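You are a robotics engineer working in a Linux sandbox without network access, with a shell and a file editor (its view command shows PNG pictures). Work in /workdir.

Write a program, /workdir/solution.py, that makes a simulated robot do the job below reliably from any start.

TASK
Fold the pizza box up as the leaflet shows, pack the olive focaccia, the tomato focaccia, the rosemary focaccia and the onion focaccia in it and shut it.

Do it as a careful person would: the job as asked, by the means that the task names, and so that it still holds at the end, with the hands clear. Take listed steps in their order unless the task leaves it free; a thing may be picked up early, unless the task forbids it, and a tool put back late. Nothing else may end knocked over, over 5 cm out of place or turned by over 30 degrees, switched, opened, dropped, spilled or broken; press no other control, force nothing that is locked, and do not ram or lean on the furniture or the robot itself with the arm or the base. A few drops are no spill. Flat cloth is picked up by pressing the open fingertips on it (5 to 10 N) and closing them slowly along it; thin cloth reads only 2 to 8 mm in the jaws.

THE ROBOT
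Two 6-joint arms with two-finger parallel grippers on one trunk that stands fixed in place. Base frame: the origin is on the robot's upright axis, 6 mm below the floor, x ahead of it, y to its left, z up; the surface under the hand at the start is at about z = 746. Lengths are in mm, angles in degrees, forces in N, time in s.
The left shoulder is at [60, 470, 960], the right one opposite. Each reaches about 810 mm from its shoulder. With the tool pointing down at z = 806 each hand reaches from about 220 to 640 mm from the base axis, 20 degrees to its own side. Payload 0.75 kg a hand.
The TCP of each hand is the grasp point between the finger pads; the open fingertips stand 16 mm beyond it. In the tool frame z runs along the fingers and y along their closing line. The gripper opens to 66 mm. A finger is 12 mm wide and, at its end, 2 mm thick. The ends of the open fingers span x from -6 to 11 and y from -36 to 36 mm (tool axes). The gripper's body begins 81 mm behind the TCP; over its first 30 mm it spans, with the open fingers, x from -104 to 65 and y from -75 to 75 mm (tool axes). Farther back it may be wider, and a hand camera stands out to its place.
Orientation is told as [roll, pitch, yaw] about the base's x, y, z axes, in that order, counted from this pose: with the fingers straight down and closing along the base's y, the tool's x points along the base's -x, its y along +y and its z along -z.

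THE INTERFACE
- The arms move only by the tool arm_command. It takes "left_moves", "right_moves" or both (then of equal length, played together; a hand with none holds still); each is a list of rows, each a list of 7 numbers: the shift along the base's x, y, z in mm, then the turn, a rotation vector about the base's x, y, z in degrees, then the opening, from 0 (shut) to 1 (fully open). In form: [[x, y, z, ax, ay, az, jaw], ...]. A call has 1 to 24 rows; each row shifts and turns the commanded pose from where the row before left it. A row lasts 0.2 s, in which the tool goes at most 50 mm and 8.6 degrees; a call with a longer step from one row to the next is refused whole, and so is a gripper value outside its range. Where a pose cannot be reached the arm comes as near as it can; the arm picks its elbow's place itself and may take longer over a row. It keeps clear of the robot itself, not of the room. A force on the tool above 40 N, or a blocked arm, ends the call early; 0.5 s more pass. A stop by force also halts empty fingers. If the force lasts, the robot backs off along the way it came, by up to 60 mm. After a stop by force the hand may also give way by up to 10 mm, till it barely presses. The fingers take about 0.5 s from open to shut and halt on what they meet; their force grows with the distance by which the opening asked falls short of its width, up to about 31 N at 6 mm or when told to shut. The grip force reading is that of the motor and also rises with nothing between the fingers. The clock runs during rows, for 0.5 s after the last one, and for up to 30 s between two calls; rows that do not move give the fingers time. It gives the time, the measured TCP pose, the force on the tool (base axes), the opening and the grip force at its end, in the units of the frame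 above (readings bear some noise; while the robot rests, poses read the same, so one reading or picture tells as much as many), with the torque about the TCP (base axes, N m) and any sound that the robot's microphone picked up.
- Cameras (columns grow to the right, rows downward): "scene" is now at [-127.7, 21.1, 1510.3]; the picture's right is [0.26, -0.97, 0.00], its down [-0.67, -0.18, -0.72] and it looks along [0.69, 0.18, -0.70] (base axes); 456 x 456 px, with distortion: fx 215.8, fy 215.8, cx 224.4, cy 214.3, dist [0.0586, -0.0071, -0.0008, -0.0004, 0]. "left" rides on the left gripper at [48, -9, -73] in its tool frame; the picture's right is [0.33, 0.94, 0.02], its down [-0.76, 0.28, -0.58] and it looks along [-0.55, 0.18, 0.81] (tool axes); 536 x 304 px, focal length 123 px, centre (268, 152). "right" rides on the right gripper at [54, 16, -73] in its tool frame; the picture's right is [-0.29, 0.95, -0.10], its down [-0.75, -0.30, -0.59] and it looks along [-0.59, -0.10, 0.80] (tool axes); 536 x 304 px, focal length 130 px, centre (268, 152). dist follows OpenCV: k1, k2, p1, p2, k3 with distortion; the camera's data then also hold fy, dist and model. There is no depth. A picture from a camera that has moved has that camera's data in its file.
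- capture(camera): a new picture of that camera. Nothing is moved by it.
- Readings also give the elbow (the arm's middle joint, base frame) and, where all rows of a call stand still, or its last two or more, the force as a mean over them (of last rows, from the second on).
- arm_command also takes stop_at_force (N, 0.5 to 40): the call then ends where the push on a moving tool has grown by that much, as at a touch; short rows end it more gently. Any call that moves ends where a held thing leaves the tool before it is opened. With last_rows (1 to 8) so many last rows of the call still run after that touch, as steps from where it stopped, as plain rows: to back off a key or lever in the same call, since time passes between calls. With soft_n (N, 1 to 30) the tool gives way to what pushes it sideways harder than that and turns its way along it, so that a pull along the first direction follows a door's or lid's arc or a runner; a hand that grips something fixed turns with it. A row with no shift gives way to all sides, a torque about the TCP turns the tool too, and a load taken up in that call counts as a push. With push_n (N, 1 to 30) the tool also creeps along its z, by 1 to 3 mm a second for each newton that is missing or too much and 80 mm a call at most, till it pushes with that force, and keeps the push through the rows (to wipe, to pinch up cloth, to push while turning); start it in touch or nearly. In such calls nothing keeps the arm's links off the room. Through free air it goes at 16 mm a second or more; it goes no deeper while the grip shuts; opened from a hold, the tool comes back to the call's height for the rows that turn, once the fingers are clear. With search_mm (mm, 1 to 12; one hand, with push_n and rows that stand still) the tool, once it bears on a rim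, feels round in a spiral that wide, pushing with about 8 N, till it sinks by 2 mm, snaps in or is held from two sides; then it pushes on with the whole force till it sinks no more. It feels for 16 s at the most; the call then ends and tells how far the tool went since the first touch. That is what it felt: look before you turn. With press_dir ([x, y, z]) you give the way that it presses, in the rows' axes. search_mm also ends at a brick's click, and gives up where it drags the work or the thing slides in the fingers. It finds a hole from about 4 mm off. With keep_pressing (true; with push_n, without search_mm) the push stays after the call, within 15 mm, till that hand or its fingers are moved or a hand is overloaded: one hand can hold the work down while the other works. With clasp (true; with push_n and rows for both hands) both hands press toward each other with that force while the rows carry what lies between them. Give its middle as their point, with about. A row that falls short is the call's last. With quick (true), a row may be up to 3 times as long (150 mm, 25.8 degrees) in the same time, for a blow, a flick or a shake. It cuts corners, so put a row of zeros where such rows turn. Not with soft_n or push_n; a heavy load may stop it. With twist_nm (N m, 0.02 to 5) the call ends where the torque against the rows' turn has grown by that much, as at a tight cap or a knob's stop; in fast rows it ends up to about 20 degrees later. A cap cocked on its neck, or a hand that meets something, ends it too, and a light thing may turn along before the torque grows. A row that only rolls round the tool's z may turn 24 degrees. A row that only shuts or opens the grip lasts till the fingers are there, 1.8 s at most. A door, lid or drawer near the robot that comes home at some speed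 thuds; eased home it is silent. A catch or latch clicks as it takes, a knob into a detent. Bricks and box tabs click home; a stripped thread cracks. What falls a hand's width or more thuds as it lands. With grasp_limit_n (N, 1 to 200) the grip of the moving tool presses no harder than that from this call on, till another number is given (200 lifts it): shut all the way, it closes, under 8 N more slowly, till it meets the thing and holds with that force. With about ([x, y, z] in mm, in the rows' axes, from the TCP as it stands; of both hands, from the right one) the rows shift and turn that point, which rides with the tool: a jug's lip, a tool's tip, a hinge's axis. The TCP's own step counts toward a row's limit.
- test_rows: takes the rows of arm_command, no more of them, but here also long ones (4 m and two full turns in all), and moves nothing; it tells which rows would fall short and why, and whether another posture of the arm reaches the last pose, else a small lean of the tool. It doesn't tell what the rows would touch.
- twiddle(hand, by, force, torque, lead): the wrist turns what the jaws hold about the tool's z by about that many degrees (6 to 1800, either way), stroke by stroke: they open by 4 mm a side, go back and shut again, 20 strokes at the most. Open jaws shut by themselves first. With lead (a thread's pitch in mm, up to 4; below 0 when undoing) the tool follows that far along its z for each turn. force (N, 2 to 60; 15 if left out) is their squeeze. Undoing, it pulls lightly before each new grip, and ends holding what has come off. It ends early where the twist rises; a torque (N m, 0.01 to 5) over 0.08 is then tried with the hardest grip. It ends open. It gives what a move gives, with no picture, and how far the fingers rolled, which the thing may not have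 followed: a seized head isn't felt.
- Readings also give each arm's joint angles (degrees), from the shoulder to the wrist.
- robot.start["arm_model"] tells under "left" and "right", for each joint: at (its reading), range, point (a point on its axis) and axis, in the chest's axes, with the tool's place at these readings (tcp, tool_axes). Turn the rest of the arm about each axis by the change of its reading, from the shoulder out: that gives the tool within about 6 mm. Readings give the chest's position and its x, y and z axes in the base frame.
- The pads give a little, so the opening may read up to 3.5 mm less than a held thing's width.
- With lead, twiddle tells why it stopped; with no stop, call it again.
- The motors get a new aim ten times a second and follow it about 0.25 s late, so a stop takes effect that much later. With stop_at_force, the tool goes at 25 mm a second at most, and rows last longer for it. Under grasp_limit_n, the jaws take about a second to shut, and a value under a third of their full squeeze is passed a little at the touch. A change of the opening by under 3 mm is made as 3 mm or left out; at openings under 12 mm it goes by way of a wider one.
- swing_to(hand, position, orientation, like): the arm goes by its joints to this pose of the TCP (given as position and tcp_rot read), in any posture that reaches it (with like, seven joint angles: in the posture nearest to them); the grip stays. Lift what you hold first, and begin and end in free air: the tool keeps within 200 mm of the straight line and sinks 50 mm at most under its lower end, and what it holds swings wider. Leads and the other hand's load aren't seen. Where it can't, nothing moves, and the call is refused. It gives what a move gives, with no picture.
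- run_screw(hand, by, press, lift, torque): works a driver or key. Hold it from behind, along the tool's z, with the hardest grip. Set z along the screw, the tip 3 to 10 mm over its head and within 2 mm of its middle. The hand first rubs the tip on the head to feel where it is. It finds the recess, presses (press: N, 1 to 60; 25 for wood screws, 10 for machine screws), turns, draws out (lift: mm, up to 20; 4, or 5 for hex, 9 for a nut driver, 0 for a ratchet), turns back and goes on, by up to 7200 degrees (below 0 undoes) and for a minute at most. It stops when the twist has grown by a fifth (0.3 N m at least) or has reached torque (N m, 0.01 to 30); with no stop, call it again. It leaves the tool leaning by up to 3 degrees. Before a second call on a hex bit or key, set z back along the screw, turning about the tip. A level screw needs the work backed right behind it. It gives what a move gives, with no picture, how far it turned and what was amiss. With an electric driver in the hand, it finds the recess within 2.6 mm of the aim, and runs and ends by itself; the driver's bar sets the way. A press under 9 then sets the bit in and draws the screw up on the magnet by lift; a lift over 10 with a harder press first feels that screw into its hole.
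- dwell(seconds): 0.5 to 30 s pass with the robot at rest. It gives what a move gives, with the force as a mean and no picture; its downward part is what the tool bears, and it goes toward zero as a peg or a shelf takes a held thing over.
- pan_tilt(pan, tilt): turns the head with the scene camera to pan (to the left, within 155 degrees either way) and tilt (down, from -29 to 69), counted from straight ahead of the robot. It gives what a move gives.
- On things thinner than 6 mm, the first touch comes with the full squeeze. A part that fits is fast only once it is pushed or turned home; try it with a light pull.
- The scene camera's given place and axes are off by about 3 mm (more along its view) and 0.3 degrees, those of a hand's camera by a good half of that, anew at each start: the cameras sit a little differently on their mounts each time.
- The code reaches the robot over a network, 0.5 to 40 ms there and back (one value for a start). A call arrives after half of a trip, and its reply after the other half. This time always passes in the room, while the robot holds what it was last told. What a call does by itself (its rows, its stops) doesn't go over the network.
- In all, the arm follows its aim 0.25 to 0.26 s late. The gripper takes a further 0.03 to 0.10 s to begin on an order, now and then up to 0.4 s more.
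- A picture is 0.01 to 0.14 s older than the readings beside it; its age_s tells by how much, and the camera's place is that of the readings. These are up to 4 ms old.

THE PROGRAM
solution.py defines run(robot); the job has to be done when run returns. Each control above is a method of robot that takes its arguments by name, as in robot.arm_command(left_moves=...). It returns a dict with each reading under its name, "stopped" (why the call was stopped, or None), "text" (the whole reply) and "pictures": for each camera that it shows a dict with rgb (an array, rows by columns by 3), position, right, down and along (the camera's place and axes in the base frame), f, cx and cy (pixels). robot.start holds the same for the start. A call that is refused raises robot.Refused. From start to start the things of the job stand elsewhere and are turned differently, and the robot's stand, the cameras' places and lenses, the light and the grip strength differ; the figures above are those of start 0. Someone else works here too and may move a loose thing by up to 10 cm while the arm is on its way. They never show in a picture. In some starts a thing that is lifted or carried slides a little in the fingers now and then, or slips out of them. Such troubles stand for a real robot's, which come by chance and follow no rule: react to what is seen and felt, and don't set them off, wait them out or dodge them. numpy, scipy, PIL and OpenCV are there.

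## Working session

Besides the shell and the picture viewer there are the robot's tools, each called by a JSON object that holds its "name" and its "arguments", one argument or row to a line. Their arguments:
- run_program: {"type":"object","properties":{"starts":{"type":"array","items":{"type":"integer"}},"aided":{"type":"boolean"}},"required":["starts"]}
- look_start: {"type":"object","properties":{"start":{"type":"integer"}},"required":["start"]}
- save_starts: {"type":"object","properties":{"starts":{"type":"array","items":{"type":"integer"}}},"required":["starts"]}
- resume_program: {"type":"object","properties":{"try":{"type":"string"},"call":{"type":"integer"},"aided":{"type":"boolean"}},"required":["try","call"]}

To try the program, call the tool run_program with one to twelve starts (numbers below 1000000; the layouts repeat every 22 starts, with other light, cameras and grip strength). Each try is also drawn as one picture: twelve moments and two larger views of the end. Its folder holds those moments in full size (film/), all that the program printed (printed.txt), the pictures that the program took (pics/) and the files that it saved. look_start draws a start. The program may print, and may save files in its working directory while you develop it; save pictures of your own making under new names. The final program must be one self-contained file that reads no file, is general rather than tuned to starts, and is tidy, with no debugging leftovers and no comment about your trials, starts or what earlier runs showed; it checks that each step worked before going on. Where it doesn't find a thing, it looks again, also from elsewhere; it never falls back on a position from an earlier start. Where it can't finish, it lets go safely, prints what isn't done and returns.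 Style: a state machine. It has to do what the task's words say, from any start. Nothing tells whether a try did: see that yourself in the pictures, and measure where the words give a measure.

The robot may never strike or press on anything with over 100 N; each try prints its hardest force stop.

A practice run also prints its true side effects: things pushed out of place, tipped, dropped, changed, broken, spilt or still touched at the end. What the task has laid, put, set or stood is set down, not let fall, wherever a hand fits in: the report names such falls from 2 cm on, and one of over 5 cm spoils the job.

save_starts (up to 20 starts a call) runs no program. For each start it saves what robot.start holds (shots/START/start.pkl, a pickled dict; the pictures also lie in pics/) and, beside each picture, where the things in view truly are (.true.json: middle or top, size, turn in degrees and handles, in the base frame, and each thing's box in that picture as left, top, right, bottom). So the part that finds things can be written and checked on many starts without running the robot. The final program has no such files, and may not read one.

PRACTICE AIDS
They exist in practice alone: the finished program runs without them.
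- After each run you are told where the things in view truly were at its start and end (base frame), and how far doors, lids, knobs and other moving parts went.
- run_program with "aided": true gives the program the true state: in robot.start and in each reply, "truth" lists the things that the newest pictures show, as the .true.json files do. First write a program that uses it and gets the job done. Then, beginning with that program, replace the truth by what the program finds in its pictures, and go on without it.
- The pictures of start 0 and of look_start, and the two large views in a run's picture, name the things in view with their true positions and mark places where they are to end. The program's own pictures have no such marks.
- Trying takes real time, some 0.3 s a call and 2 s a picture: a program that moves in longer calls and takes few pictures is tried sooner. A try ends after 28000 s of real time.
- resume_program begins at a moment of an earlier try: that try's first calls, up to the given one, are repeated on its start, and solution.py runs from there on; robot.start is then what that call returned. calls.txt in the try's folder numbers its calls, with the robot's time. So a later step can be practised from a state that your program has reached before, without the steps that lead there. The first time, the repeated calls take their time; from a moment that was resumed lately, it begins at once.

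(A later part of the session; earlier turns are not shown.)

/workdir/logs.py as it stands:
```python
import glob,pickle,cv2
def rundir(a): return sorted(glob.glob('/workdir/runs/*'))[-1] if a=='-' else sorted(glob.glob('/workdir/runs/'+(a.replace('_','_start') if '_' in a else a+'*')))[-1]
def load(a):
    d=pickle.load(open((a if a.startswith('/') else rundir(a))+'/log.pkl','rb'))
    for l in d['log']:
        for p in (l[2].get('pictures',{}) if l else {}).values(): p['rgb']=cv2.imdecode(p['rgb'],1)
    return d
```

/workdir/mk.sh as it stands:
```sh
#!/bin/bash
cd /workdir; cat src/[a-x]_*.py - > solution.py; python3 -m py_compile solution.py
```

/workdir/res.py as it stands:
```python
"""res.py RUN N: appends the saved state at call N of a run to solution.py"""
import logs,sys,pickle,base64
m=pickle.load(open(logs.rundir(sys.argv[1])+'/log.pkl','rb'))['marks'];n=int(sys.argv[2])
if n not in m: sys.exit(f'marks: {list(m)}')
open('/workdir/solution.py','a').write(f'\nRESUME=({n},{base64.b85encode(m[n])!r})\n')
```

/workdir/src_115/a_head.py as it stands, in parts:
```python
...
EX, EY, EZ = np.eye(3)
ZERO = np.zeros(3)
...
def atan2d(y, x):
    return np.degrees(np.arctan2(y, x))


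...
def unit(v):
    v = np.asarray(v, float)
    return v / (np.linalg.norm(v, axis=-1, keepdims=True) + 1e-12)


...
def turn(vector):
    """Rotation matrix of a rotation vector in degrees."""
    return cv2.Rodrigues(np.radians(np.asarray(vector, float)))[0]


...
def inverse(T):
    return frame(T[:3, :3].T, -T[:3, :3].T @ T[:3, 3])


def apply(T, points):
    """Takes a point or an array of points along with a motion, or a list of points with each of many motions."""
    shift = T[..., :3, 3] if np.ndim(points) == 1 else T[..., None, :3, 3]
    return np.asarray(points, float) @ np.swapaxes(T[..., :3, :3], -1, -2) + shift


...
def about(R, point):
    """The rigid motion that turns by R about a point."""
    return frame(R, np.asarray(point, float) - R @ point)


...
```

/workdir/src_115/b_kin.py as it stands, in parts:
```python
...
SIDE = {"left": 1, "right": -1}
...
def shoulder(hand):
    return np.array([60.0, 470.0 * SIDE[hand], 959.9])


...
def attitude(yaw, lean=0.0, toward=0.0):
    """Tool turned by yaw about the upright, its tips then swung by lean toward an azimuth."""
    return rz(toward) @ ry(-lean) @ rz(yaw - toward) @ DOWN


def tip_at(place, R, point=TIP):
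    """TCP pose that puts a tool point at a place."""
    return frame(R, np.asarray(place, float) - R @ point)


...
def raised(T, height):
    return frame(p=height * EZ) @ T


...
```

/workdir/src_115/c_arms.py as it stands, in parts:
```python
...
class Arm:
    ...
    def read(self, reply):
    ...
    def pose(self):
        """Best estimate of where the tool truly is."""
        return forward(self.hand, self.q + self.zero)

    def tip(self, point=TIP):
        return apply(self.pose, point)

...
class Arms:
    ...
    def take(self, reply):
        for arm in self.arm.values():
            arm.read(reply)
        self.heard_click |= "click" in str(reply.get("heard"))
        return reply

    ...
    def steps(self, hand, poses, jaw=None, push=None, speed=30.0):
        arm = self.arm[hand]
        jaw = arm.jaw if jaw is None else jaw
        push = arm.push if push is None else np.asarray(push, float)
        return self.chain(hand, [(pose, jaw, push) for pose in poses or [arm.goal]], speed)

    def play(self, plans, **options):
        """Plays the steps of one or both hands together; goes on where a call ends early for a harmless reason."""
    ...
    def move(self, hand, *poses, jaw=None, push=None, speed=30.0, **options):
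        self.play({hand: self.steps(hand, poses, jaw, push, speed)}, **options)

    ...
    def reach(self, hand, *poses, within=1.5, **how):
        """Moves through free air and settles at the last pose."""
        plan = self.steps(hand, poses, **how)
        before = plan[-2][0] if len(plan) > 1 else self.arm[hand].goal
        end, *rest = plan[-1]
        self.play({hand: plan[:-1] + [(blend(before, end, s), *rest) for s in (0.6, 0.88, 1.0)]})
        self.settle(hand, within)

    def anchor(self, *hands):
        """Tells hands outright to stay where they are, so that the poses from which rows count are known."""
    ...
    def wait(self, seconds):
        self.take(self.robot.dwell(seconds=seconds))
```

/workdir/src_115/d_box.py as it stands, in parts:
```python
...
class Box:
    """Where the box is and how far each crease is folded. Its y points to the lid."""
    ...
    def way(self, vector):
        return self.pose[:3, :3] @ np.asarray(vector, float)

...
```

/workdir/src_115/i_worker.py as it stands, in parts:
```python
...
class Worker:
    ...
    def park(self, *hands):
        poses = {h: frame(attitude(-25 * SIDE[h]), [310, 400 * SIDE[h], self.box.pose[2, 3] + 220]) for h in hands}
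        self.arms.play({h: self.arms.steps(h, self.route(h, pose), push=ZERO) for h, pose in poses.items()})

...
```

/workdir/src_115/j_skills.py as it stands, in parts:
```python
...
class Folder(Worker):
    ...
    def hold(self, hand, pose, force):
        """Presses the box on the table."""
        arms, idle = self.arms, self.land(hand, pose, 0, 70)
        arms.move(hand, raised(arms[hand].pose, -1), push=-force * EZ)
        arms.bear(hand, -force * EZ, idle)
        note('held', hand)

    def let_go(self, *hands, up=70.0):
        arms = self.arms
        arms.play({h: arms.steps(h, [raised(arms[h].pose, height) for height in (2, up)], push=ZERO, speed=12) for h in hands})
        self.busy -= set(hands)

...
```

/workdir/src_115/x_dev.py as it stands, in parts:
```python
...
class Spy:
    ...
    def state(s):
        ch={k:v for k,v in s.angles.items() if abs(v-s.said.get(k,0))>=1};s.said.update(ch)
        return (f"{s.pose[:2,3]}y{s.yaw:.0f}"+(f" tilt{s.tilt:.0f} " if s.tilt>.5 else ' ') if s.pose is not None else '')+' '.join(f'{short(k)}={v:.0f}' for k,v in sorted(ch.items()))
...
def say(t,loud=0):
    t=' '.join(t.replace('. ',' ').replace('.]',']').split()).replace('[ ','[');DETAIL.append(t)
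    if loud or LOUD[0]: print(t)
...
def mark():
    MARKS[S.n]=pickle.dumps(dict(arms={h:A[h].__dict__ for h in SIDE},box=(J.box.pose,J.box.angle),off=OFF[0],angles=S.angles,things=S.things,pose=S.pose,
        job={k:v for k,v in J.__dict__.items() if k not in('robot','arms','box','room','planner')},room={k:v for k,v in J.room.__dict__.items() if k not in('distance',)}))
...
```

{"name": "run_program", "arguments": {
  "starts": [147,144,145],
  "aided": true
}}

```text
start 147: the program ran to its end; ended at 414 s after 200 calls; force stops 0; side effects: none; picture: runs/117_start147/film.png
truly, at the start (base frame, mm): pizza box middle [296.0, 197.0, 745.0], turned -7.0 degrees; olive focaccia middle [396.0, -267.0, 766.0], turned 127.0 degrees; pizza box inside top [296.0, 198.0, 746.0], turned -7.0 degrees; tomato focaccia middle [295.0, -203.0, 766.0], turned -88.0 degrees; rosemary focaccia middle [412.0, -183.0, 766.0], turned 86.0 degrees; onion focaccia middle [305.0, -288.0, 766.0], turned -2.0 degrees; serving board middle [349.0, -233.0, 749.0], turned 92.0 degrees; pizza box front wall middle [283.0, 91.0, 745.0], turned to -0.0 degrees (shut 90.0, open 0.0); pizza box right front ear middle [407.0, 75.0, 745.0], turned to -0.0 degrees (shut 90.0, open 0.0); pizza box wall top middle [280.0, 64.0, 745.0], turned to -0.0 degrees (shut 90.0, open 0.0); pizza box inner wall middle [276.0, 38.0, 745.0], turned to -0.0 degrees (shut 90.0, open 0.0); pizza box right side middle [420.0, 181.0, 745.0], turned to 0.0 degrees (shut 90.0, open 0.0); pizza box left front ear middle [158.0, 105.0, 745.0], turned to -0.0 degrees (shut 90.0, open 0.0); pizza box left side middle [171.0, 212.0, 745.0], turned to 0.0 degrees (shut 90.0, open 0.0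); pizza box right back ear middle [433.0, 286.0, 745.0], turned to 0.0 degrees (shut 90.0, open 0.0); pizza box back wall middle [308.0, 302.0, 745.0], turned to -0.0 degrees (shut 90.0, open 0.0)
truly, at the end (base frame, mm): pizza box middle [419.0, 239.0, 745.0], turned -6.0 degrees; olive focaccia middle [396.0, -267.0, 766.0], turned 127.0 degrees; pizza box inside top [419.0, 240.0, 746.0], turned -6.0 degrees; tomato focaccia middle [295.0, -203.0, 766.0], turned -88.0 degrees; rosemary focaccia middle [412.0, -183.0, 766.0], turned 86.0 degrees; onion focaccia middle [305.0, -288.0, 766.0], turned -2.0 degrees; pizza box left front ear middle [299.0, 145.0, 768.0], turned to -11.7 degrees (shut 90.0, open 0.0); pizza box inner wall middle [401.0, 80.0, 745.0], turned to -0.0 degrees (shut 90.0, open 0.0); pizza box wall top middle [404.0, 106.0, 745.0], turned to 0.4 degrees (shut 90.0, open 0.0); pizza box front wall middle [407.0, 134.0, 745.0], turned to -0.0 degrees (shut 90.0, open 0.0); pizza box left side middle [317.0, 250.0, 769.0], turned to 86.6 degrees (shut 90.0, open 0.0); pizza box left back ear middle [323.0, 355.0, 768.0], turned to -11.9 degrees (shut 90.0, open 0.0); pizza box left lid wing middle [327.0, 460.0, 745.0], turned to 0.1 degrees (shut 90.0, open 0.0); pizza box right front ear middle [511.0, 120.0, 769.0], turned to -0.3 degrees (shut 90.0, open 0.0); pizza box lid middle [442.0, 444.0, 745.0], turned to 0.0 degrees (shut 90.0, open 0.0); pizza box back wall middle [431.0, 344.0, 745.0], turned to -0.0 degrees (shut 90.0, open 0.0)
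truly, parts that move: pizza box front wall turns from 90 (shut) to 0 (open) degrees: -0 at the start, -0 to 0.7 on the way, -0 at the end; pizza box right front ear turns from 90 (shut) to 0 (open) degrees: -0 at the start, -13.4 to -0 on the way, -0.3 at the end; pizza box wall top turns from 90 (shut) to 0 (open) degrees: -0 at the start, -0 to 0.4 on the way, 0.4 at the end; pizza box inner wall turns from 90 (shut) to 0 (open) degrees: -0 at the start, -0 to -0 on the way, -0 at the end; pizza box right side turns from 90 (shut) to 0 (open) degrees: 0 at the start, 0 to 142.5 on the way, 82.4 at the end; pizza box left front ear turns from 90 (shut) to 0 (open) degrees: -0 at the start, -28.4 to 0.3 on the way, -11.7 at the end; pizza box left side turns from 90 (shut) to 0 (open) degrees: 0 at the start, 0 to 148.5 on the way, 86.6 at the end; pizza box right back ear turns from 90 (shut) to 0 (open) degrees: 0 at the start, -13.6 to 0 on the way, -0.5 at the end
#49 CAL off[-3 -0 3] L[1 -0 0 -1 0 2] R[1 -0 -0 -1 1 -1] 0.50
['#199 DID 1 fold_side [419 239]y-6 nbe=-12 nfe=-12 ns=87']

start 144: the program ran to its end; ended at 453 s after 230 calls; force stops 0; side effects: none; picture: runs/117_start144/film.png
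truly, at the start (base frame, mm): pizza box middle [434.0, 71.0, 747.0], turned -3.0 degrees; olive focaccia middle [382.0, -209.0, 769.0], turned -10.0 degrees; pizza box inside top [434.0, 73.0, 748.0], turned -3.0 degrees; tomato focaccia middle [407.0, -306.0, 769.0], turned -25.0 degrees; rosemary focaccia middle [499.0, -318.0, 769.0], turned 9.0 degrees; onion focaccia middle [491.0, -202.0, 769.0], turned 149.0 degrees; pizza box left front ear middle [302.0, -29.0, 747.0], turned to -0.0 degrees (shut 90.0, open 0.0); pizza box left side middle [309.0, 79.0, 747.0], turned to 0.0 degrees (shut 90.0, open 0.0); pizza box front wall middle [428.0, -34.0, 747.0], turned to -0.0 degrees (shut 90.0, open 0.0); pizza box wall top middle [426.0, -62.0, 747.0], turned to -0.0 degrees (shut 90.0, open 0.0); pizza box inner wall middle [425.0, -89.0, 747.0], turned to -0.0 degrees (shut 90.0, open 0.0); pizza box left back ear middle [315.0, 184.0, 747.0], turned to 0.0 degrees (shut 90.0, open 0.0); pizza box back wall middle [441.0, 177.0, 747.0], turned to -0.0 degrees (shut 90.0, open 0.0); pizza box right front ear middle [553.0, -44.0, 747.0], turned to -0.0 degrees (shut 90.0, open 0.0); pizza box right side middle [560.0, 64.0, 747.0], turned to 0.0 degrees (shut 90.0, open 0.0); pizza box left lid wing middle [332.0, 287.0, 747.0], turned to 0.0 degrees (shut 90.0, open 0.0)
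truly, at the end (base frame, mm): pizza box middle [429.0, 81.0, 747.0], turned -6.0 degrees; olive focaccia middle [382.0, -209.0, 769.0], turned -10.0 degrees; pizza box inside top [429.0, 83.0, 748.0], turned -6.0 degrees; tomato focaccia middle [407.0, -306.0, 769.0], turned -25.0 degrees; rosemary focaccia middle [499.0, -318.0, 769.0], turned 9.0 degrees; onion focaccia middle [491.0, -202.0, 769.0], turned 149.0 degrees; pizza box left front ear middle [310.0, -14.0, 770.0], turned to -7.9 degrees (shut 90.0, open 0.0); pizza box wall top middle [414.0, -51.0, 747.0], turned to 0.2 degrees (shut 90.0, open 0.0); pizza box front wall middle [417.0, -24.0, 747.0], turned to -0.0 degrees (shut 90.0, open 0.0); pizza box inner wall middle [411.0, -78.0, 747.0], turned to -0.0 degrees (shut 90.0, open 0.0); pizza box left back ear middle [333.0, 197.0, 770.0], turned to -8.0 degrees (shut 90.0, open 0.0); pizza box left side middle [326.0, 92.0, 771.0], turned to 84.9 degrees (shut 90.0, open 0.0); pizza box left lid wing middle [336.0, 301.0, 747.0], turned to 0.1 degrees (shut 90.0, open 0.0); pizza box right front ear middle [521.0, -37.0, 770.0], turned to -0.6 degrees (shut 90.0, open 0.0); pizza box lid middle [451.0, 286.0, 747.0], turned to 0.0 degrees (shut 90.0, open 0.0); pizza box back wall middle [440.0, 186.0, 747.0], turned to -0.0 degrees (shut 90.0, open 0.0)
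truly, parts that move: pizza box left front ear turns from 90 (shut) to 0 (open) degrees: -0 at the start, -22.3 to 0.1 on the way, -7.9 at the end; pizza box left side turns from 90 (shut) to 0 (open) degrees: 0 at the start, 0 to 146.1 on the way, 84.9 at the end; pizza box front wall turns from 90 (shut) to 0 (open) degrees: -0 at the start, -0 to 0.6 on the way, -0 at the end; pizza box wall top turns from 90 (shut) to 0 (open) degrees: -0 at the start, -0 to 0.2 on the way, 0.2 at the end; pizza box inner wall turns from 90 (shut) to 0 (open) degrees: -0 at the start, -0 to -0 on the way, -0 at the end; pizza box left back ear turns from 90 (shut) to 0 (open) degrees: 0 at the start, -22.6 to 0.2 on the way, -8 at the end; pizza box back wall turns from 90 (shut) to 0 (open) degrees: -0 at the start, -1 to 0.1 on the way, -0 at the end; pizza box right front ear turns from 90 (shut) to 0 (open) degrees: -0 at the start, -12.4 to -0 on the way, -0.6 at the end
#47 CAL off[-1 2 2] L[-0 -0 -0 -0 2 -1] R[0 -0 -0 0 -0 3] 0.48
#105 TROUBLE the finger slipped off the far side [329 199]y-0
Starting over with raising the far side because the finger slipped off the far side.
['#229 DID 1 fold_side [429 81]y-6 nbe=-8 nfe=-8 ns=85']

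start 145: the program ran to its end; ended at 404 s after 207 calls; force stops 0; side effects: none; picture: runs/117_start145/film.png
truly, at the start (base frame, mm): pizza box middle [382.0, 184.0, 746.0], turned 5.0 degrees; olive focaccia middle [551.0, -109.0, 768.0], turned 175.0 degrees; pizza box inside top [381.0, 185.0, 748.0], turned 5.0 degrees; tomato focaccia middle [562.0, -199.0, 768.0], turned 174.0 degrees; rosemary focaccia middle [473.0, -211.0, 768.0], turned -137.0 degrees; onion focaccia middle [444.0, -122.0, 768.0], turned 15.0 degrees; pizza box front wall middle [391.0, 78.0, 746.0], turned to -0.0 degrees (shut 90.0, open 0.0); pizza box back wall middle [373.0, 289.0, 746.0], turned to -0.0 degrees (shut 90.0, open 0.0); pizza box left side middle [256.0, 173.0, 746.0], turned to 0.0 degrees (shut 90.0, open 0.0); pizza box wall top middle [393.0, 51.0, 746.0], turned to -0.0 degrees (shut 90.0, open 0.0); pizza box right side middle [507.0, 195.0, 746.0], turned to 0.0 degrees (shut 90.0, open 0.0); pizza box inner wall middle [395.0, 24.0, 746.0], turned to 0.0 degrees (shut 90.0, open 0.0); pizza box left front ear middle [266.0, 66.0, 746.0], turned to -0.0 degrees (shut 90.0, open 0.0); pizza box right front ear middle [516.0, 87.0, 746.0], turned to -0.0 degrees (shut 90.0, open 0.0); pizza box left back ear middle [248.0, 278.0, 746.0], turned to 0.0 degrees (shut 90.0, open 0.0); pizza box right back ear middle [498.0, 299.0, 746.0], turned to 0.0 degrees (shut 90.0, open 0.0)
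truly, at the end (base frame, mm): pizza box middle [432.0, 142.0, 746.0], turned 6.0 degrees; olive focaccia middle [551.0, -109.0, 768.0], turned 175.0 degrees; pizza box inside top [432.0, 144.0, 748.0], turned 6.0 degrees; tomato focaccia middle [562.0, -199.0, 768.0], turned 174.0 degrees; rosemary focaccia middle [473.0, -211.0, 768.0], turned -137.0 degrees; onion focaccia middle [444.0, -122.0, 768.0], turned 15.0 degrees; pizza box left front ear middle [335.0, 25.0, 770.0], turned to -8.8 degrees (shut 90.0, open 0.0); pizza box wall top middle [445.0, 10.0, 746.0], turned to 0.3 degrees (shut 90.0, open 0.0); pizza box front wall middle [442.0, 37.0, 746.0], turned to -0.0 degrees (shut 90.0, open 0.0); pizza box inner wall middle [448.0, -17.0, 746.0], turned to -0.0 degrees (shut 90.0, open 0.0); pizza box left side middle [329.0, 132.0, 770.0], turned to 85.3 degrees (shut 90.0, open 0.0); pizza box left back ear middle [315.0, 236.0, 770.0], turned to -9.1 degrees (shut 90.0, open 0.0); pizza box left lid wing middle [297.0, 340.0, 746.0], turned to 0.2 degrees (shut 90.0, open 0.0); pizza box right front ear middle [547.0, 46.0, 770.0], turned to -0.4 degrees (shut 90.0, open 0.0); pizza box lid middle [412.0, 348.0, 746.0], turned to 0.0 degrees (shut 90.0, open 0.0); pizza box back wall middle [422.0, 248.0, 746.0], turned to -0.0 degrees (shut 90.0, open 0.0)
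truly, parts that move: pizza box front wall turns from 90 (shut) to 0 (open) degrees: -0 at the start, -0 to 1.5 on the way, -0 at the end; pizza box back wall turns from 90 (shut) to 0 (open) degrees: -0 at the start, -1.2 to 0.1 on the way, -0 at the end; pizza box left side turns from 90 (shut) to 0 (open) degrees: 0 at the start, 0 to 146.8 on the way, 85.3 at the end; pizza box wall top turns from 90 (shut) to 0 (open) degrees: -0 at the start, -0 to 0.3 on the way, 0.3 at the end; pizza box right side turns from 90 (shut) to 0 (open) degrees: 0 at the start, 0 to 142.5 on the way, 82.6 at the end; pizza box inner wall turns from 90 (shut) to 0 (open) degrees: 0 at the start, 0 to 0 on the way, -0 at the end; pizza box left front ear turns from 90 (shut) to 0 (open) degrees: -0 at the start, -24.1 to 0.1 on the way, -8.8 at the end; pizza box right front ear turns from 90 (shut) to 0 (open) degrees: -0 at the start, -13.3 to -0 on the way, -0.4 at the end
#48 CAL off[1 1 1] L[-0 0 -0 -0 -1 -2] R[-1 -0 -0 3 0 1] 0.49
['#206 DID 1 fold_side [432 142]y5 nbe=-9 nfe=-9 ns=85']
```

```bash
cd /workdir && sed -n '/DID 0/,$p' runs/117_start147/detail.txt | cut -c1-150; echo; sed -n '/CAL/,/TROUBLE/p' runs/117_start144/detail.txt | tail -22 | cut -c1-150; python3 res.py 117_147 1
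```

```text
#131 DID 0 fold_side [299 173]y0 fbe=-0 ffe=-0 fs=82
#136 glance m0.78 e[1 0]-0.2
#139 side grip l[100 36 25] off[-0 -0 1] F[3 -2 -1] w2 cost=6.3 [300 172]y1 fs=95
#149 look m0.65 e[0 1]0.3
#149 PUT [410 238]-6 [414 237]y-5 fs=82
#154 glance m0.62 e[2 -1]0.3
#158 landed r[1 -111 2] off[1 1 3] F[-2 -3 2] w0 dz=0.4 [414 237]y-5
#161 held r[2 -110 1] off[1 1 0] F[-4 -10 28] w0 [414 237]y-5
#167 landed l[-129 -45 0] off[-2 0 3] F[-3 2 14] w66 dz=-2.6 [414 237]y-5
#168 glide 11.8 6.7 l[-129 -45 7] off[0 -0 2] F[2 -2 -2] w66 [414 237]y-5
#169 glide 7.4 3.2 l[-125 -46 4] off[2 -1 1] F[0 1 1] w66 [414 237]y-5
#170 glide 7.2 1.0 l[-124 -44 1] off[-1 1 -1] F[-2 2 1] w66 [414 237]y-5
#171 glide 2.7 0.8 l[-120 -45 1] off[1 -0 0] F[-2 3 1] w66 [414 237]y-5
#172 glide -2.0 1.2 l[-115 -43 2] off[5 2 1] F[-7 2 1] w66 [414 237]y-5
#173 glide -2.3 0.1 l[-115 -44 1] off[0 1 0] F[-12 5 6] w66 [414 237]y-5
#174 edge 0.5 l[-115 -43 1] off[0 2 0] F[-18 3 3] w66 crease=[-99 -43 -4] [415 237]y-5
#175 pry 8 -1,1 l[-113 -40 7] off[1 3 -1] F[-15 -1 -3] w66 [417 237]y-6 ns=8
#176 pry 20 -1,0 l[-110 -40 17] off[1 3 -1] F[-18 2 -2] w66 [418 237]y-6 ns=19
#177 pry 35 -1,3 l[-103 -40 31] off[2 3 1] F[-17 2 3] w66 [418 237]y-6 ns=38
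#178 pry 50 -0,1 l[-97 -40 38] off[1 3 1] F[-14 1 6] w66 [418 237]y-6 ns=50
#179 reached 51 r[2 -109 1] off[0 2 -0] F[0 -1 25] w0 [418 237]y-6 ns=21
#181 [0 -1 -3] l[-95 -17 26] off[2 1 2] F[-6 2 -2] w66 [418 237]y-6 ns=48
#182 [1 -2 -6] l[-79 -18 36] off[3 -0 3] F[-6 2 -1] w66 [418 237]y-6 tilt1 back=-1 ns=71
#183 [-1 -1 -4] l[-68 -19 36] off[0 -1 -1] F[-8 1 2] w66 [418 237]y-6 back=-0 ns=87
#184 [-1 -0 -2] l[-55 -19 34] off[-1 -1 -1] F[-6 0 2] w66 [418 237]y-6 ns=108
#185 [-2 1 0] l[-44 -18 27] off[-0 -0 -2] F[-5 0 5] w66 [418 237]y-6 ns=133
#186 [3 -2 -7] l[-40 -19 23] off[-4 -0 3] F[-11 5 20] w66 [418 237]y-6 nbe=-6 nfe=-7 ns=141
#187 [4 -3 -9] l[-38 -19 21] off[-2 -1 1] F[-10 4 21] w66 [418 237]y-6 nbe=-19 nfe=-18 ns=145
#199 look m0.61 e[-0 -0]0.1
#199 DID 1 fold_side [419 239]y-6 nbe=-12 nfe=-12 ns=87

#61 landed r[-0 -111 3] off[-0 -1 4] F[-3 -5 9] w0 dz=1.2 [435 72]y-3
#66 landed l[-0 190 -0] off[-0 -0 5] F[-3 2 12] w0 dz=-1.7 [436 73]y-3
#71 glance m0.65 e[-1 -0]0.1
#78 look m0.65 e[-5 -0]-0.8
#78 PUT [320 196]0 [327 195]y-1
#83 glance m0.61 e[-2 -0]-0.6
#86 landed r[-43 -92 5] off[2 4 7] F[-3 -4 7] w0 dz=3.6 [329 199]y-1
#89 held r[-42 -92 5] off[1 0 1] F[1 -0 29] w0 [329 199]y-1
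#93 landed l[128 -45 1] off[1 -0 5] F[-2 4 8] w65 dz=-1.8 [329 199]y-1
#94 glide 10.8 5.0 l[128 -47 7] off[-1 -2 -0] F[1 0 -2] w66 [329 199]y-1
#95 glide 8.7 2.3 l[126 -46 4] off[-0 -1 -0] F[4 -3 -2] w66 [329 199]y-1
#96 glide 7.6 1.5 l[125 -46 3] off[1 -1 -0] F[5 -2 -1] w66 [329 199]y-1
#97 glide 6.4 3.3 l[124 -45 5] off[3 0 2] F[4 -2 -2] w66 [329 199]y-1
#98 glide 5.0 2.8 l[122 -45 4] off[-1 -0 3] F[1 5 7] w66 [329 199]y-1
#99 glide 3.7 3.1 l[121 -46 5] off[-1 -1 3] F[7 -1 5] w66 [329 199]y-1
#100 glide -4.6 3.0 l[113 -50 5] off[-8 -5 3] F[6 1 4] w66 [329 199]y-1
#101 glide -16.8 3.0 l[100 -55 5] off[-12 -10 3] F[7 0 5] w66 [329 199]y-1
#102 glide -33.2 3.1 l[84 -58 5] off[-16 -13 4] F[7 -1 5] w66 [329 199]y-1
#103 edge 2.8 l[62 -60 5] off[-22 -15 3] F[8 -1 6] w66 crease=[47 -61 -3] [329 199]y-1
#104 pry 8 -34,1 l[28 -76 6] off[-34 -15 -3] F[5 -1 2] w66 [329 199]y-1
#105 reached 0 r[-42 -92 5] off[1 0 1] F[-0 -1 30] w0 [329 199]y-0
#105 TROUBLE the finger slipped off the far side [329 199]y-0marks: [57, 83, 132, 150, 200]
```

```bash
cd /workdir && cat > staple.txt <<'E'

def stuck():
    S.capture(camera='scene');return S.tilt>1 or S.angles.get('front',0)>4
def press(R,F,side,spot=(0,-112)):
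    B=J.box;J.hold('right',tip_at(apply(B.pose,[*spot,1.5]),R),F);a=A['right'];held=a.push;fs=[];z0=a.tip()[2]
    for s in side:
        A.move('right',push=held+B.way(s));fs.append(B.pose[:3,:3].T@a.force)
    A.move('right',push=held);dz=a.tip()[2]-z0
    A.play({'right':A.steps('right',[raised(a.pose,h) for h in (2,30)],push=ZERO,speed=12)})
    st=stuck();say(f'#{S.n} F{F} max{max(np.linalg.norm(fs,axis=1)):.0f} dz{dz:.1f} stuck={st} {S.state()}',1)
    return st
def trial():
    B=J.box;out=atan2d(*(apply(B.pose,[0,-112,0])-shoulder('right'))[1::-1]);J.busy.add('right');J.park('left')
    for yaw,lean in ((90,44),(0,44),(60,44),(90,35)):
        say(f'yaw{yaw} lean{lean}',1)
        for F in (27,31,34):
            try:
                if press(attitude(out+yaw,lean,out),F,[(-12,0,0),(12,0,0),(0,8,0),(0,-8,0)]):
                    mark();say(f'mark {S.n}',1);return
            except Trouble as e:
                say('T '+str(e)[:60],1);A.move('right',raised(A['right'].pose,30),push=ZERO)
                if stuck(): mark();say(f'mark {S.n}',1);return
            J.box.pose[:2]=(OFF[0]@S.pose)[:2]
E
./mk.sh < staple.txt && python3 res.py 117_147 150
```

```text
(no output)
```

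{"name": "resume_program", "arguments": {
  "try": "117_start147",
  "call": 150,
  "aided": true
}}

```text
start 147: the program ran to its end; ended at 633 s after 180 calls; force stops 1, the hardest at 46 N; side effects: none; picture: runs/118_start147/film.png
truly, at the start (base frame, mm): pizza box middle [296.0, 197.0, 745.0], turned -7.0 degrees; olive focaccia middle [396.0, -267.0, 766.0], turned 127.0 degrees; pizza box inside top [296.0, 198.0, 746.0], turned -7.0 degrees; tomato focaccia middle [295.0, -203.0, 766.0], turned -88.0 degrees; rosemary focaccia middle [412.0, -183.0, 766.0], turned 86.0 degrees; onion focaccia middle [305.0, -288.0, 766.0], turned -2.0 degrees; serving board middle [349.0, -233.0, 749.0], turned 92.0 degrees; pizza box front wall middle [283.0, 91.0, 745.0], turned to -0.0 degrees (shut 90.0, open 0.0); pizza box right front ear middle [407.0, 75.0, 745.0], turned to -0.0 degrees (shut 90.0, open 0.0); pizza box wall top middle [280.0, 64.0, 745.0], turned to -0.0 degrees (shut 90.0, open 0.0); pizza box inner wall middle [276.0, 38.0, 745.0], turned to -0.0 degrees (shut 90.0, open 0.0); pizza box right side middle [420.0, 181.0, 745.0], turned to 0.0 degrees (shut 90.0, open 0.0); pizza box left front ear middle [158.0, 105.0, 745.0], turned to -0.0 degrees (shut 90.0, open 0.0); pizza box left side middle [171.0, 212.0, 745.0], turned to 0.0 degrees (shut 90.0, open 0.0); pizza box right back ear middle [433.0, 286.0, 745.0], turned to 0.0 degrees (shut 90.0, open 0.0); pizza box back wall middle [308.0, 302.0, 745.0], turned to -0.0 degrees (shut 90.0, open 0.0)
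truly, at the end (base frame, mm): pizza box middle [436.0, 240.0, 745.0], turned -4.0 degrees; olive focaccia middle [396.0, -267.0, 766.0], turned 127.0 degrees; pizza box inside top [436.0, 242.0, 746.0], turned -4.0 degrees; tomato focaccia middle [295.0, -203.0, 766.0], turned -88.0 degrees; rosemary focaccia middle [412.0, -183.0, 766.0], turned 86.0 degrees; onion focaccia middle [305.0, -288.0, 766.0], turned -2.0 degrees; pizza box wall top middle [426.0, 107.0, 745.0], turned to 0.5 degrees (shut 90.0, open 0.0); pizza box front wall middle [428.0, 135.0, 745.0], turned to -0.0 degrees (shut 90.0, open 0.0); pizza box inner wall middle [424.0, 80.0, 745.0], turned to -0.0 degrees (shut 90.0, open 0.0); pizza box right front ear middle [531.0, 125.0, 769.0], turned to 3.7 degrees (shut 90.0, open 0.0); pizza box left front ear middle [303.0, 142.0, 745.0], turned to 0.3 degrees (shut 90.0, open 0.0); pizza box right side middle [541.0, 232.0, 769.0], turned to 82.3 degrees (shut 90.0, open 0.0); pizza box left side middle [311.0, 249.0, 745.0], turned to 0.0 degrees (shut 90.0, open 0.0); pizza box left back ear middle [319.0, 354.0, 745.0], turned to 0.1 degrees (shut 90.0, open 0.0); pizza box left lid wing middle [337.0, 457.0, 745.0], turned to 0.1 degrees (shut 90.0, open 0.0); pizza box back wall middle [444.0, 346.0, 745.0], turned to 0.0 degrees (shut 90.0, open 0.0)
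truly, parts that move: pizza box front wall turns from 90 (shut) to 0 (open) degrees: -0 at the start, -0.1 to 0.2 on the way, -0 at the end; pizza box right front ear turns from 90 (shut) to 0 (open) degrees: -0 at the start, -13.4 to 4.1 on the way, 3.7 at the end; pizza box wall top turns from 90 (shut) to 0 (open) degrees: -0 at the start, -0 to 0.5 on the way, 0.5 at the end; pizza box inner wall turns from 90 (shut) to 0 (open) degrees: -0 at the start, -0 to -0 on the way, -0 at the end; pizza box right side turns from 90 (shut) to 0 (open) degrees: 0 at the start, 0 to 142.5 on the way, 82.3 at the end; pizza box left front ear turns from 90 (shut) to 0 (open) degrees: -0 at the start, -0 to 0.3 on the way, 0.3 at the end; pizza box left side turns from 90 (shut) to 0 (open) degrees: 0 at the start, 0 to 0 on the way, 0 at the end; pizza box right back ear turns from 90 (shut) to 0 (open) degrees: 0 at the start, -13.6 to 0 on the way, -0.5 at the end
yaw90 lean44
#167 F27 max33 dz-0.3 stuck=False [420 235]y-5
#184 F31 max34 dz0.0 stuck=False [421 234]y-5
#199 F34 max37 dz-0.1 stuck=False [421 235]y-5
yaw0 lean44
#214 F27 max34 dz-0.1 stuck=False [422 233]y-5 ffe=2
#229 F31 max34 dz-0.3 stuck=False [424 235]y-5 ffe=3
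#242 F34 max35 dz0.1 stuck=False [426 236]y-5
yaw60 lean44
#256 F27 max31 dz0.2 stuck=False [425 237]y-5
#272 F31 max36 dz0.0 stuck=False [426 240]y-5 ffe=3
#287 F34 max37 dz-0.1 stuck=False [427 243]y-5
yaw90 lean35
#300 F27 max35 dz-0.0 stuck=False [433 241]y-5 ffe=4
#315 F31 max37 dz-0.2 stuck=False [435 238]y-5
T stopped in row 5 (right hand): the force on the tool passed
```

```bash
cd /workdir && cat > st_head.txt <<'E'

def stuck(tag):
    S.capture(camera='scene');a=A['right'];say(f"{tag} z{S.pose[2,3]:.0f} tilt{S.tilt} front{S.angles.get('front',0):.0f} F{a.force} tip{apply(inverse(J.box.pose),a.tip())}",1);return S.tilt>1 or S.angles.get('front',0)>4
def begin():
    A.take(S.start);say(f"start F{A['right'].force} tipz{A['right'].tip()[2]-J.box.pose[2,3]:.1f}",1);A.anchor(*SIDE);A['right'].jaw=0;A['left'].jaw=1
    S.capture(camera='scene');z=J.box.pose[2,3];J.box=Box(OFF[0]@S.pose,{'far side':83,'near side':87});J.box.pose[2,3]=z;J.busy={'left','right'}
E
(cat st_head.txt; cat <<'E'
def trial():
    begin();a=A['right'];J.let_go('left');P=a.pose;tip=a.tip()
    def test(tag):
        Q=a.goal;A.reach('right',raised(Q,25),speed=8);r=stuck(tag);A.reach('right',Q,speed=6);return r
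    if not test('plain'): return
    A.move('right',jaw=.15);A.move('right',jaw=0)
    if not test('jaw'): return
    ax=unit(np.cross(P[:3,2],-EZ))
    for ang in (-8,10,20,32,44):
        A.move('right',about(turn(ang*ax),tip)@P,speed=5)
        if not test(f'rock{ang}'): return
E
) | ./mk.sh && python3 res.py 117_147 150
```

```text
(no output)
```

{"name": "resume_program", "arguments": {
  "try": "115_start147",
  "call": 248,
  "aided": true
}}

```text
start 147: the program ran to its end; ended at 495 s after 10 calls; force stops 0; side effects: focaccia box front is still touched; picture: runs/119_start147/film.png
truly, at the start (base frame, mm): pizza box middle [296.0, 197.0, 745.0], turned -7.0 degrees; olive focaccia middle [396.0, -267.0, 766.0], turned 127.0 degrees; pizza box inside top [296.0, 198.0, 746.0], turned -7.0 degrees; tomato focaccia middle [295.0, -203.0, 766.0], turned -88.0 degrees; rosemary focaccia middle [412.0, -183.0, 766.0], turned 86.0 degrees; onion focaccia middle [305.0, -288.0, 766.0], turned -2.0 degrees; serving board middle [349.0, -233.0, 749.0], turned 92.0 degrees; pizza box front wall middle [283.0, 91.0, 745.0], turned to -0.0 degrees (shut 90.0, open 0.0); pizza box right front ear middle [407.0, 75.0, 745.0], turned to -0.0 degrees (shut 90.0, open 0.0); pizza box wall top middle [280.0, 64.0, 745.0], turned to -0.0 degrees (shut 90.0, open 0.0); pizza box inner wall middle [276.0, 38.0, 745.0], turned to -0.0 degrees (shut 90.0, open 0.0); pizza box right side middle [420.0, 181.0, 745.0], turned to 0.0 degrees (shut 90.0, open 0.0); pizza box left front ear middle [158.0, 105.0, 745.0], turned to -0.0 degrees (shut 90.0, open 0.0); pizza box left side middle [171.0, 212.0, 745.0], turned to 0.0 degrees (shut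 90.0, open 0.0); pizza box right back ear middle [433.0, 286.0, 745.0], turned to 0.0 degrees (shut 90.0, open 0.0); pizza box back wall middle [308.0, 302.0, 745.0], turned to -0.0 degrees (shut 90.0, open 0.0)
truly, at the end (base frame, mm): pizza box middle [412.0, 238.0, 745.0], turned -6.0 degrees; olive focaccia middle [396.0, -267.0, 766.0], turned 127.0 degrees; pizza box inside top [412.0, 240.0, 746.0], turned -6.0 degrees; tomato focaccia middle [295.0, -203.0, 766.0], turned -88.0 degrees; rosemary focaccia middle [412.0, -183.0, 766.0], turned 86.0 degrees; onion focaccia middle [305.0, -288.0, 766.0], turned -2.0 degrees; pizza box wall top middle [399.0, 106.0, 745.0], turned to 0.4 degrees (shut 90.0, open 0.0); pizza box front wall middle [401.0, 133.0, 745.0], turned to -0.0 degrees (shut 90.0, open 0.0); pizza box inner wall middle [396.0, 79.0, 745.0], turned to -0.0 degrees (shut 90.0, open 0.0); pizza box left front ear middle [292.0, 143.0, 768.0], turned to -13.8 degrees (shut 90.0, open 0.0); pizza box right front ear middle [506.0, 121.0, 769.0], turned to -0.3 degrees (shut 90.0, open 0.0); pizza box left side middle [309.0, 248.0, 769.0], turned to 87.2 degrees (shut 90.0, open 0.0); pizza box right side middle [516.0, 228.0, 769.0], turned to 82.5 degrees (shut 90.0, open 0.0); pizza box left back ear middle [313.0, 353.0, 768.0], turned to -14.1 degrees (shut 90.0, open 0.0); pizza box back wall middle [422.0, 344.0, 745.0], turned to -0.0 degrees (shut 90.0, open 0.0); pizza box right back ear middle [526.0, 333.0, 769.0], turned to -0.6 degrees (shut 90.0, open 0.0)
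truly, parts that move: pizza box front wall turns from 90 (shut) to 0 (open) degrees: -0 at the start, -0.1 to 2 on the way, -0 at the end; pizza box right front ear turns from 90 (shut) to 0 (open) degrees: -0 at the start, -13.3 to -0 on the way, -0.3 at the end; pizza box wall top turns from 90 (shut) to 0 (open) degrees: -0 at the start, -0 to 0.4 on the way, 0.4 at the end; pizza box inner wall turns from 90 (shut) to 0 (open) degrees: -0 at the start, -0 to -0 on the way, -0 at the end; pizza box right side turns from 90 (shut) to 0 (open) degrees: 0 at the start, 0 to 142.5 on the way, 82.5 at the end; pizza box left front ear turns from 90 (shut) to 0 (open) degrees: -0 at the start, -31.4 to 0.1 on the way, -13.8 at the end; pizza box left side turns from 90 (shut) to 0 (open) degrees: 0 at the start, 0 to 149.4 on the way, 87.2 at the end; pizza box right back ear turns from 90 (shut) to 0 (open) degrees: 0 at the start, -13.5 to 0 on the way, -0.6 at the end
start F[-4 -6 31] tipz0.5
plain z745 tilt0 front-0 F[1 1 -2] tip[1 -111 27]
```

```bash
cd /workdir && (cat st_head.txt; cat <<'E'
def trial():
    begin();a=A['right'];stuck('anchored');S.capture(camera='right')
    A.move('right',jaw=.2);A.wait(1);S.capture(camera='right')
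    if not stuck('jaw.2'): return
    A.move('right',jaw=0);A.wait(1)
    h=a.tip()[2]-J.box.pose[2,3]-1.5;A.reach('right',raised(a.goal,-h),speed=8);P=a.pose;tip=a.tip();stuck('down')
    def test(tag):
        Q=a.goal;A.reach('right',raised(Q,25),speed=8);r=stuck(tag);A.reach('right',Q,speed=6);return r
    if not test('plain'): return
    ax=unit(np.cross(P[:3,2],-EZ))
    for ang in (-8,10,20,32,44):
        A.move('right',about(turn(ang*ax),tip)@P,speed=5)
        if not test(f'rock{ang}'): return
E
) | ./mk.sh && python3 res.py 117_147 150
```

```text
(no output)
```

{"name": "resume_program", "arguments": {
  "try": "115_start147",
  "call": 249,
  "aided": true
}}

```text
start 147: the program ran to its end; ended at 506 s after 21 calls; force stops 0; side effects: focaccia box front is still touched; picture: runs/120_start147/film.png
truly, at the start (base frame, mm): pizza box middle [296.0, 197.0, 745.0], turned -7.0 degrees; olive focaccia middle [396.0, -267.0, 766.0], turned 127.0 degrees; pizza box inside top [296.0, 198.0, 746.0], turned -7.0 degrees; tomato focaccia middle [295.0, -203.0, 766.0], turned -88.0 degrees; rosemary focaccia middle [412.0, -183.0, 766.0], turned 86.0 degrees; onion focaccia middle [305.0, -288.0, 766.0], turned -2.0 degrees; serving board middle [349.0, -233.0, 749.0], turned 92.0 degrees; pizza box front wall middle [283.0, 91.0, 745.0], turned to -0.0 degrees (shut 90.0, open 0.0); pizza box right front ear middle [407.0, 75.0, 745.0], turned to -0.0 degrees (shut 90.0, open 0.0); pizza box wall top middle [280.0, 64.0, 745.0], turned to -0.0 degrees (shut 90.0, open 0.0); pizza box inner wall middle [276.0, 38.0, 745.0], turned to -0.0 degrees (shut 90.0, open 0.0); pizza box right side middle [420.0, 181.0, 745.0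], turned to 0.0 degrees (shut 90.0, open 0.0); pizza box left front ear middle [158.0, 105.0, 745.0], turned to -0.0 degrees (shut 90.0, open 0.0); pizza box left side middle [171.0, 212.0, 745.0], turned to 0.0 degrees (shut 90.0, open 0.0); pizza box right back ear middle [433.0, 286.0, 745.0], turned to 0.0 degrees (shut 90.0, open 0.0); pizza box back wall middle [308.0, 302.0, 745.0], turned to -0.0 degrees (shut 90.0, open 0.0)
truly, at the end (base frame, mm): pizza box middle [411.0, 233.0, 745.0], turned -6.0 degrees; olive focaccia middle [396.0, -267.0, 766.0], turned 127.0 degrees; pizza box inside top [412.0, 235.0, 746.0], turned -6.0 degrees; tomato focaccia middle [295.0, -203.0, 766.0], turned -88.0 degrees; rosemary focaccia middle [412.0, -183.0, 766.0], turned 86.0 degrees; onion focaccia middle [305.0, -288.0, 766.0], turned -2.0 degrees; pizza box wall top middle [397.0, 101.0, 745.0], turned to 0.4 degrees (shut 90.0, open 0.0); pizza box front wall middle [400.0, 128.0, 745.0], turned to -0.0 degrees (shut 90.0, open 0.0); pizza box inner wall middle [394.0, 74.0, 745.0], turned to -0.0 degrees (shut 90.0, open 0.0); pizza box left front ear middle [291.0, 139.0, 768.0], turned to -13.8 degrees (shut 90.0, open 0.0); pizza box right front ear middle [504.0, 115.0, 769.0], turned to -0.3 degrees (shut 90.0, open 0.0); pizza box left side middle [309.0, 244.0, 769.0], turned to 87.1 degrees (shut 90.0, open 0.0); pizza box right side middle [516.0, 222.0, 769.0], turned to 82.4 degrees (shut 90.0, open 0.0); pizza box left back ear middle [314.0, 349.0, 768.0], turned to -14.1 degrees (shut 90.0, open 0.0); pizza box back wall middle [423.0, 339.0, 745.0], turned to -0.0 degrees (shut 90.0, open 0.0); pizza box right back ear middle [527.0, 327.0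, 769.0], turned to -0.6 degrees (shut 90.0, open 0.0)
truly, parts that move: pizza box front wall turns from 90 (shut) to 0 (open) degrees: -0 at the start, -0.1 to 2.2 on the way, -0 at the end; pizza box right front ear turns from 90 (shut) to 0 (open) degrees: -0 at the start, -0.3 to -0 on the way, -0.3 at the end; pizza box wall top turns from 90 (shut) to 0 (open) degrees: -0 at the start, -0 to 0.4 on the way, 0.4 at the end; pizza box inner wall turns from 90 (shut) to 0 (open) degrees: -0 at the start, -0 to -0 on the way, -0 at the end; pizza box right side turns from 90 (shut) to 0 (open) degrees: 0 at the start, 0 to 82.5 on the way, 82.4 at the end; pizza box left front ear turns from 90 (shut) to 0 (open) degrees: -0 at the start, -13.8 to -0 on the way, -13.8 at the end; pizza box left side turns from 90 (shut) to 0 (open) degrees: 0 at the start, 0 to 87.2 on the way, 87.1 at the end; pizza box right back ear turns from 90 (shut) to 0 (open) degrees: 0 at the start, -0.6 to 0 on the way, -0.6 at the end
start F[2 2 -3] tipz61.0
anchored z787 tilt11 front1 F[1 -0 -1] tip[1 -110 62]
jaw.2 z783 tilt10 front2 F[-2 -3 0] tip[0 -110 62]
down z745 tilt0 front0 F[2 1 2] tip[2 -109 2]
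plain z745 tilt0 front-0 F[2 4 -2] tip[1 -109 26]
```

```bash
cd /workdir && cat > staple.txt <<'E'

def stuck():
    S.capture(camera='scene');return S.tilt>1 or S.angles.get('front',0)>4
def press(R,F,side,spot=(0,-112)):
    B=J.box;J.hold('right',tip_at(apply(B.pose,[*spot,1.5]),R),F);a=A['right'];held=a.push;fs=[];z0=a.tip()[2];P=a.pose;tip=a.tip()
    for s in side:
        A.move('right',push=held+B.way(s));fs.append(B.pose[:3,:3].T@a.force)
    A.move('right',push=held);A.wait(10);dz=a.tip()[2]-z0
    A.play({'right':A.steps('right',[raised(a.pose,h) for h in (2,70)],push=ZERO,speed=12)})
    st=stuck();say(f'#{S.n} F{F} max{max(np.linalg.norm(fs,axis=1)):.0f} dz{dz:.1f} stuck={st} {S.state()}',1)
    for ang in (0,10,20,30):
        if not st: break
        Q=about(turn(ang*unit(np.cross(P[:3,2],-EZ))),tip)@P
        A.reach('right',raised(P,1),speed=8);A.move('right',raised(Q,1),speed=5);A.reach('right',raised(Q,25),speed=8);st=stuck();say(f'  rock{ang} {st}',1)
    return st
def trial():
    B=J.box;out=atan2d(*(apply(B.pose,[0,-112,0])-shoulder('right'))[1::-1]);J.busy.add('right');J.park('left')
    for yaw,lean in ((90,44),(90,49),(90,54),(-90,50),(60,54),(0,52)):
        say(f'yaw{yaw} lean{lean}',1)
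        for F in (22,31):
            try:
                if press(attitude(out+yaw,lean,out),F,[(-10,0,0),(10,0,0)]): return
            except Trouble as e:
                say('T '+str(e)[:60],1);A.move('right',raised(A['right'].pose,30),push=ZERO)
            J.box.pose[:2]=(OFF[0]@S.pose)[:2]
E
./mk.sh < staple.txt && python3 res.py 117_147 150
```

```text
(no output)
```

{"name": "resume_program", "arguments": {
  "try": "117_start147",
  "call": 150,
  "aided": true
}}

```text
start 147: the program ran to its end; ended at 628 s after 169 calls; force stops 1, the hardest at 40 N; side effects: none; picture: runs/121_start147/film.png
truly, at the start (base frame, mm): pizza box middle [296.0, 197.0, 745.0], turned -7.0 degrees; olive focaccia middle [396.0, -267.0, 766.0], turned 127.0 degrees; pizza box inside top [296.0, 198.0, 746.0], turned -7.0 degrees; tomato focaccia middle [295.0, -203.0, 766.0], turned -88.0 degrees; rosemary focaccia middle [412.0, -183.0, 766.0], turned 86.0 degrees; onion focaccia middle [305.0, -288.0, 766.0], turned -2.0 degrees; serving board middle [349.0, -233.0, 749.0], turned 92.0 degrees; pizza box front wall middle [283.0, 91.0, 745.0], turned to -0.0 degrees (shut 90.0, open 0.0); pizza box right front ear middle [407.0, 75.0, 745.0], turned to -0.0 degrees (shut 90.0, open 0.0); pizza box wall top middle [280.0, 64.0, 745.0], turned to -0.0 degrees (shut 90.0, open 0.0); pizza box inner wall middle [276.0, 38.0, 745.0], turned to -0.0 degrees (shut 90.0, open 0.0); pizza box right side middle [420.0, 181.0, 745.0], turned to 0.0 degrees (shut 90.0, open 0.0); pizza box left front ear middle [158.0, 105.0, 745.0], turned to -0.0 degrees (shut 90.0, open 0.0); pizza box left side middle [171.0, 212.0, 745.0], turned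 to 0.0 degrees (shut 90.0, open 0.0); pizza box right back ear middle [433.0, 286.0, 745.0], turned to 0.0 degrees (shut 90.0, open 0.0); pizza box back wall middle [308.0, 302.0, 745.0], turned to -0.0 degrees (shut 90.0, open 0.0)
truly, at the end (base frame, mm): pizza box middle [413.0, 310.0, 749.0], turned -175.0 degrees; olive focaccia middle [396.0, -267.0, 766.0], turned 127.0 degrees; pizza box inside top [413.0, 312.0, 748.0], turned -175.0 degrees; tomato focaccia middle [295.0, -203.0, 766.0], turned -88.0 degrees; rosemary focaccia middle [412.0, -183.0, 766.0], turned 86.0 degrees; onion focaccia middle [305.0, -288.0, 766.0], turned -2.0 degrees; pizza box right front ear middle [298.0, 193.0, 749.0], turned to -0.0 degrees (shut 90.0, open 0.0); pizza box wall top middle [424.0, 178.0, 749.0], turned to -7.2 degrees (shut 90.0, open 0.0); pizza box front wall middle [422.0, 205.0, 749.0], turned to 0.5 degrees (shut 90.0, open 0.0); pizza box inner wall middle [427.0, 151.0, 752.0], turned to 0.2 degrees (shut 90.0, open 0.0); pizza box right side middle [288.0, 300.0, 749.0], turned to 11.8 degrees (shut 90.0, open 0.0); pizza box right back ear middle [279.0, 404.0, 749.0], turned to -1.3 degrees (shut 90.0, open 0.0); pizza box back wall middle [404.0, 416.0, 749.0], turned to 0.2 degrees (shut 90.0, open 0.0); pizza box left front ear middle [547.0, 214.0, 746.0], turned to -1.1 degrees (shut 90.0, open 0.0); pizza box right lid wing middle [280.0, 509.0, 753.0], turned to -1.2 degrees (shut 90.0, open 0.0); pizza box lid middle [395.0, 516.0, 749.0], turned to -0.1 degrees (shut 90.0, open 0.0)
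truly, parts that move: pizza box front wall turns from 90 (shut) to 0 (open) degrees: -0 at the start, -4 to 3.1 on the way, 0.5 at the end; pizza box right front ear turns from 90 (shut) to 0 (open) degrees: -0 at the start, -0.3 to 2.8 on the way, -0 at the end; pizza box wall top turns from 90 (shut) to 0 (open) degrees: -0 at the start, -9.4 to 0.4 on the way, -7.2 at the end; pizza box inner wall turns from 90 (shut) to 0 (open) degrees: -0 at the start, -1.4 to 0.2 on the way, 0.2 at the end; pizza box right side turns from 90 (shut) to 0 (open) degrees: 0 at the start, 0 to 82.5 on the way, 11.8 at the end; pizza box left front ear turns from 90 (shut) to 0 (open) degrees: -0 at the start, -1.1 to 0.3 on the way, -1.1 at the end; pizza box left side turns from 90 (shut) to 0 (open) degrees: 0 at the start, -2.3 to 0.1 on the way, -1.2 at the end; pizza box right back ear turns from 90 (shut) to 0 (open) degrees: 0 at the start, -1.4 to 0 on the way, -1.3 at the end
yaw90 lean44
#165 F22 max24 dz-0.1 stuck=False [422 234]y-5 ffe=2
#180 F31 max35 dz-0.1 stuck=False [424 235]y-5
yaw90 lean49
#192 F22 max26 dz-0.4 stuck=True [419 233]y-5 tilt11 back=2
rock0 True
rock10 False
#221 F31 max35 dz-0.1 stuck=True [418 237]y-5 tilt11 back=2
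rock0 True
rock10 False
yaw90 lean54
T a hand fell short of its goal
T stopped in row 1 (right hand): the force on the tool passed
yaw-90 lean50
#292 F22 max19 dz-0.4 stuck=True [413 306]y-178 tilt171 back=-1 fs=22 front=-1 inner=-0 nfe=0 ns=-0 top=-8
rock0 True
rock10 True
T a path of the right hand is out of reach
T a path of the right hand is out of reach
yaw60 lean54
T a path of the right hand is out of reach
T a path of the right hand is out of reach
yaw0 lean52
T a path of the right hand is out of reach
T a path of the right hand is out of reach
```

```bash
cd /workdir && python3 - <<'E'
s=open('staple.txt').read()
s=s.replace("((90,44),(90,49),(90,54),(-90,50),(60,54),(0,52))","((60,49),(30,49),(0,49),(-30,49),(-60,49),(-60,44),(-90,40),(-75,46),(-90,46),(0,30),(75,46),(90,46),(120,49))").replace("for F in (22,31)","for F in (29,)").replace("say(f'yaw{yaw} lean{lean}',1)","say(f'yaw{yaw} lean{lean} side{np.degrees(np.arcsin(attitude(out+yaw,lean,out)[2,1])):.0f}',1)").replace("A.move('right',raised(A['right'].pose,30),push=ZERO)","return").replace("A.wait(10)","A.wait(3)")
open('staple.txt','w').write(s)
E
./mk.sh < staple.txt && python3 res.py 117_147 150
```

```text
(no output)
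```

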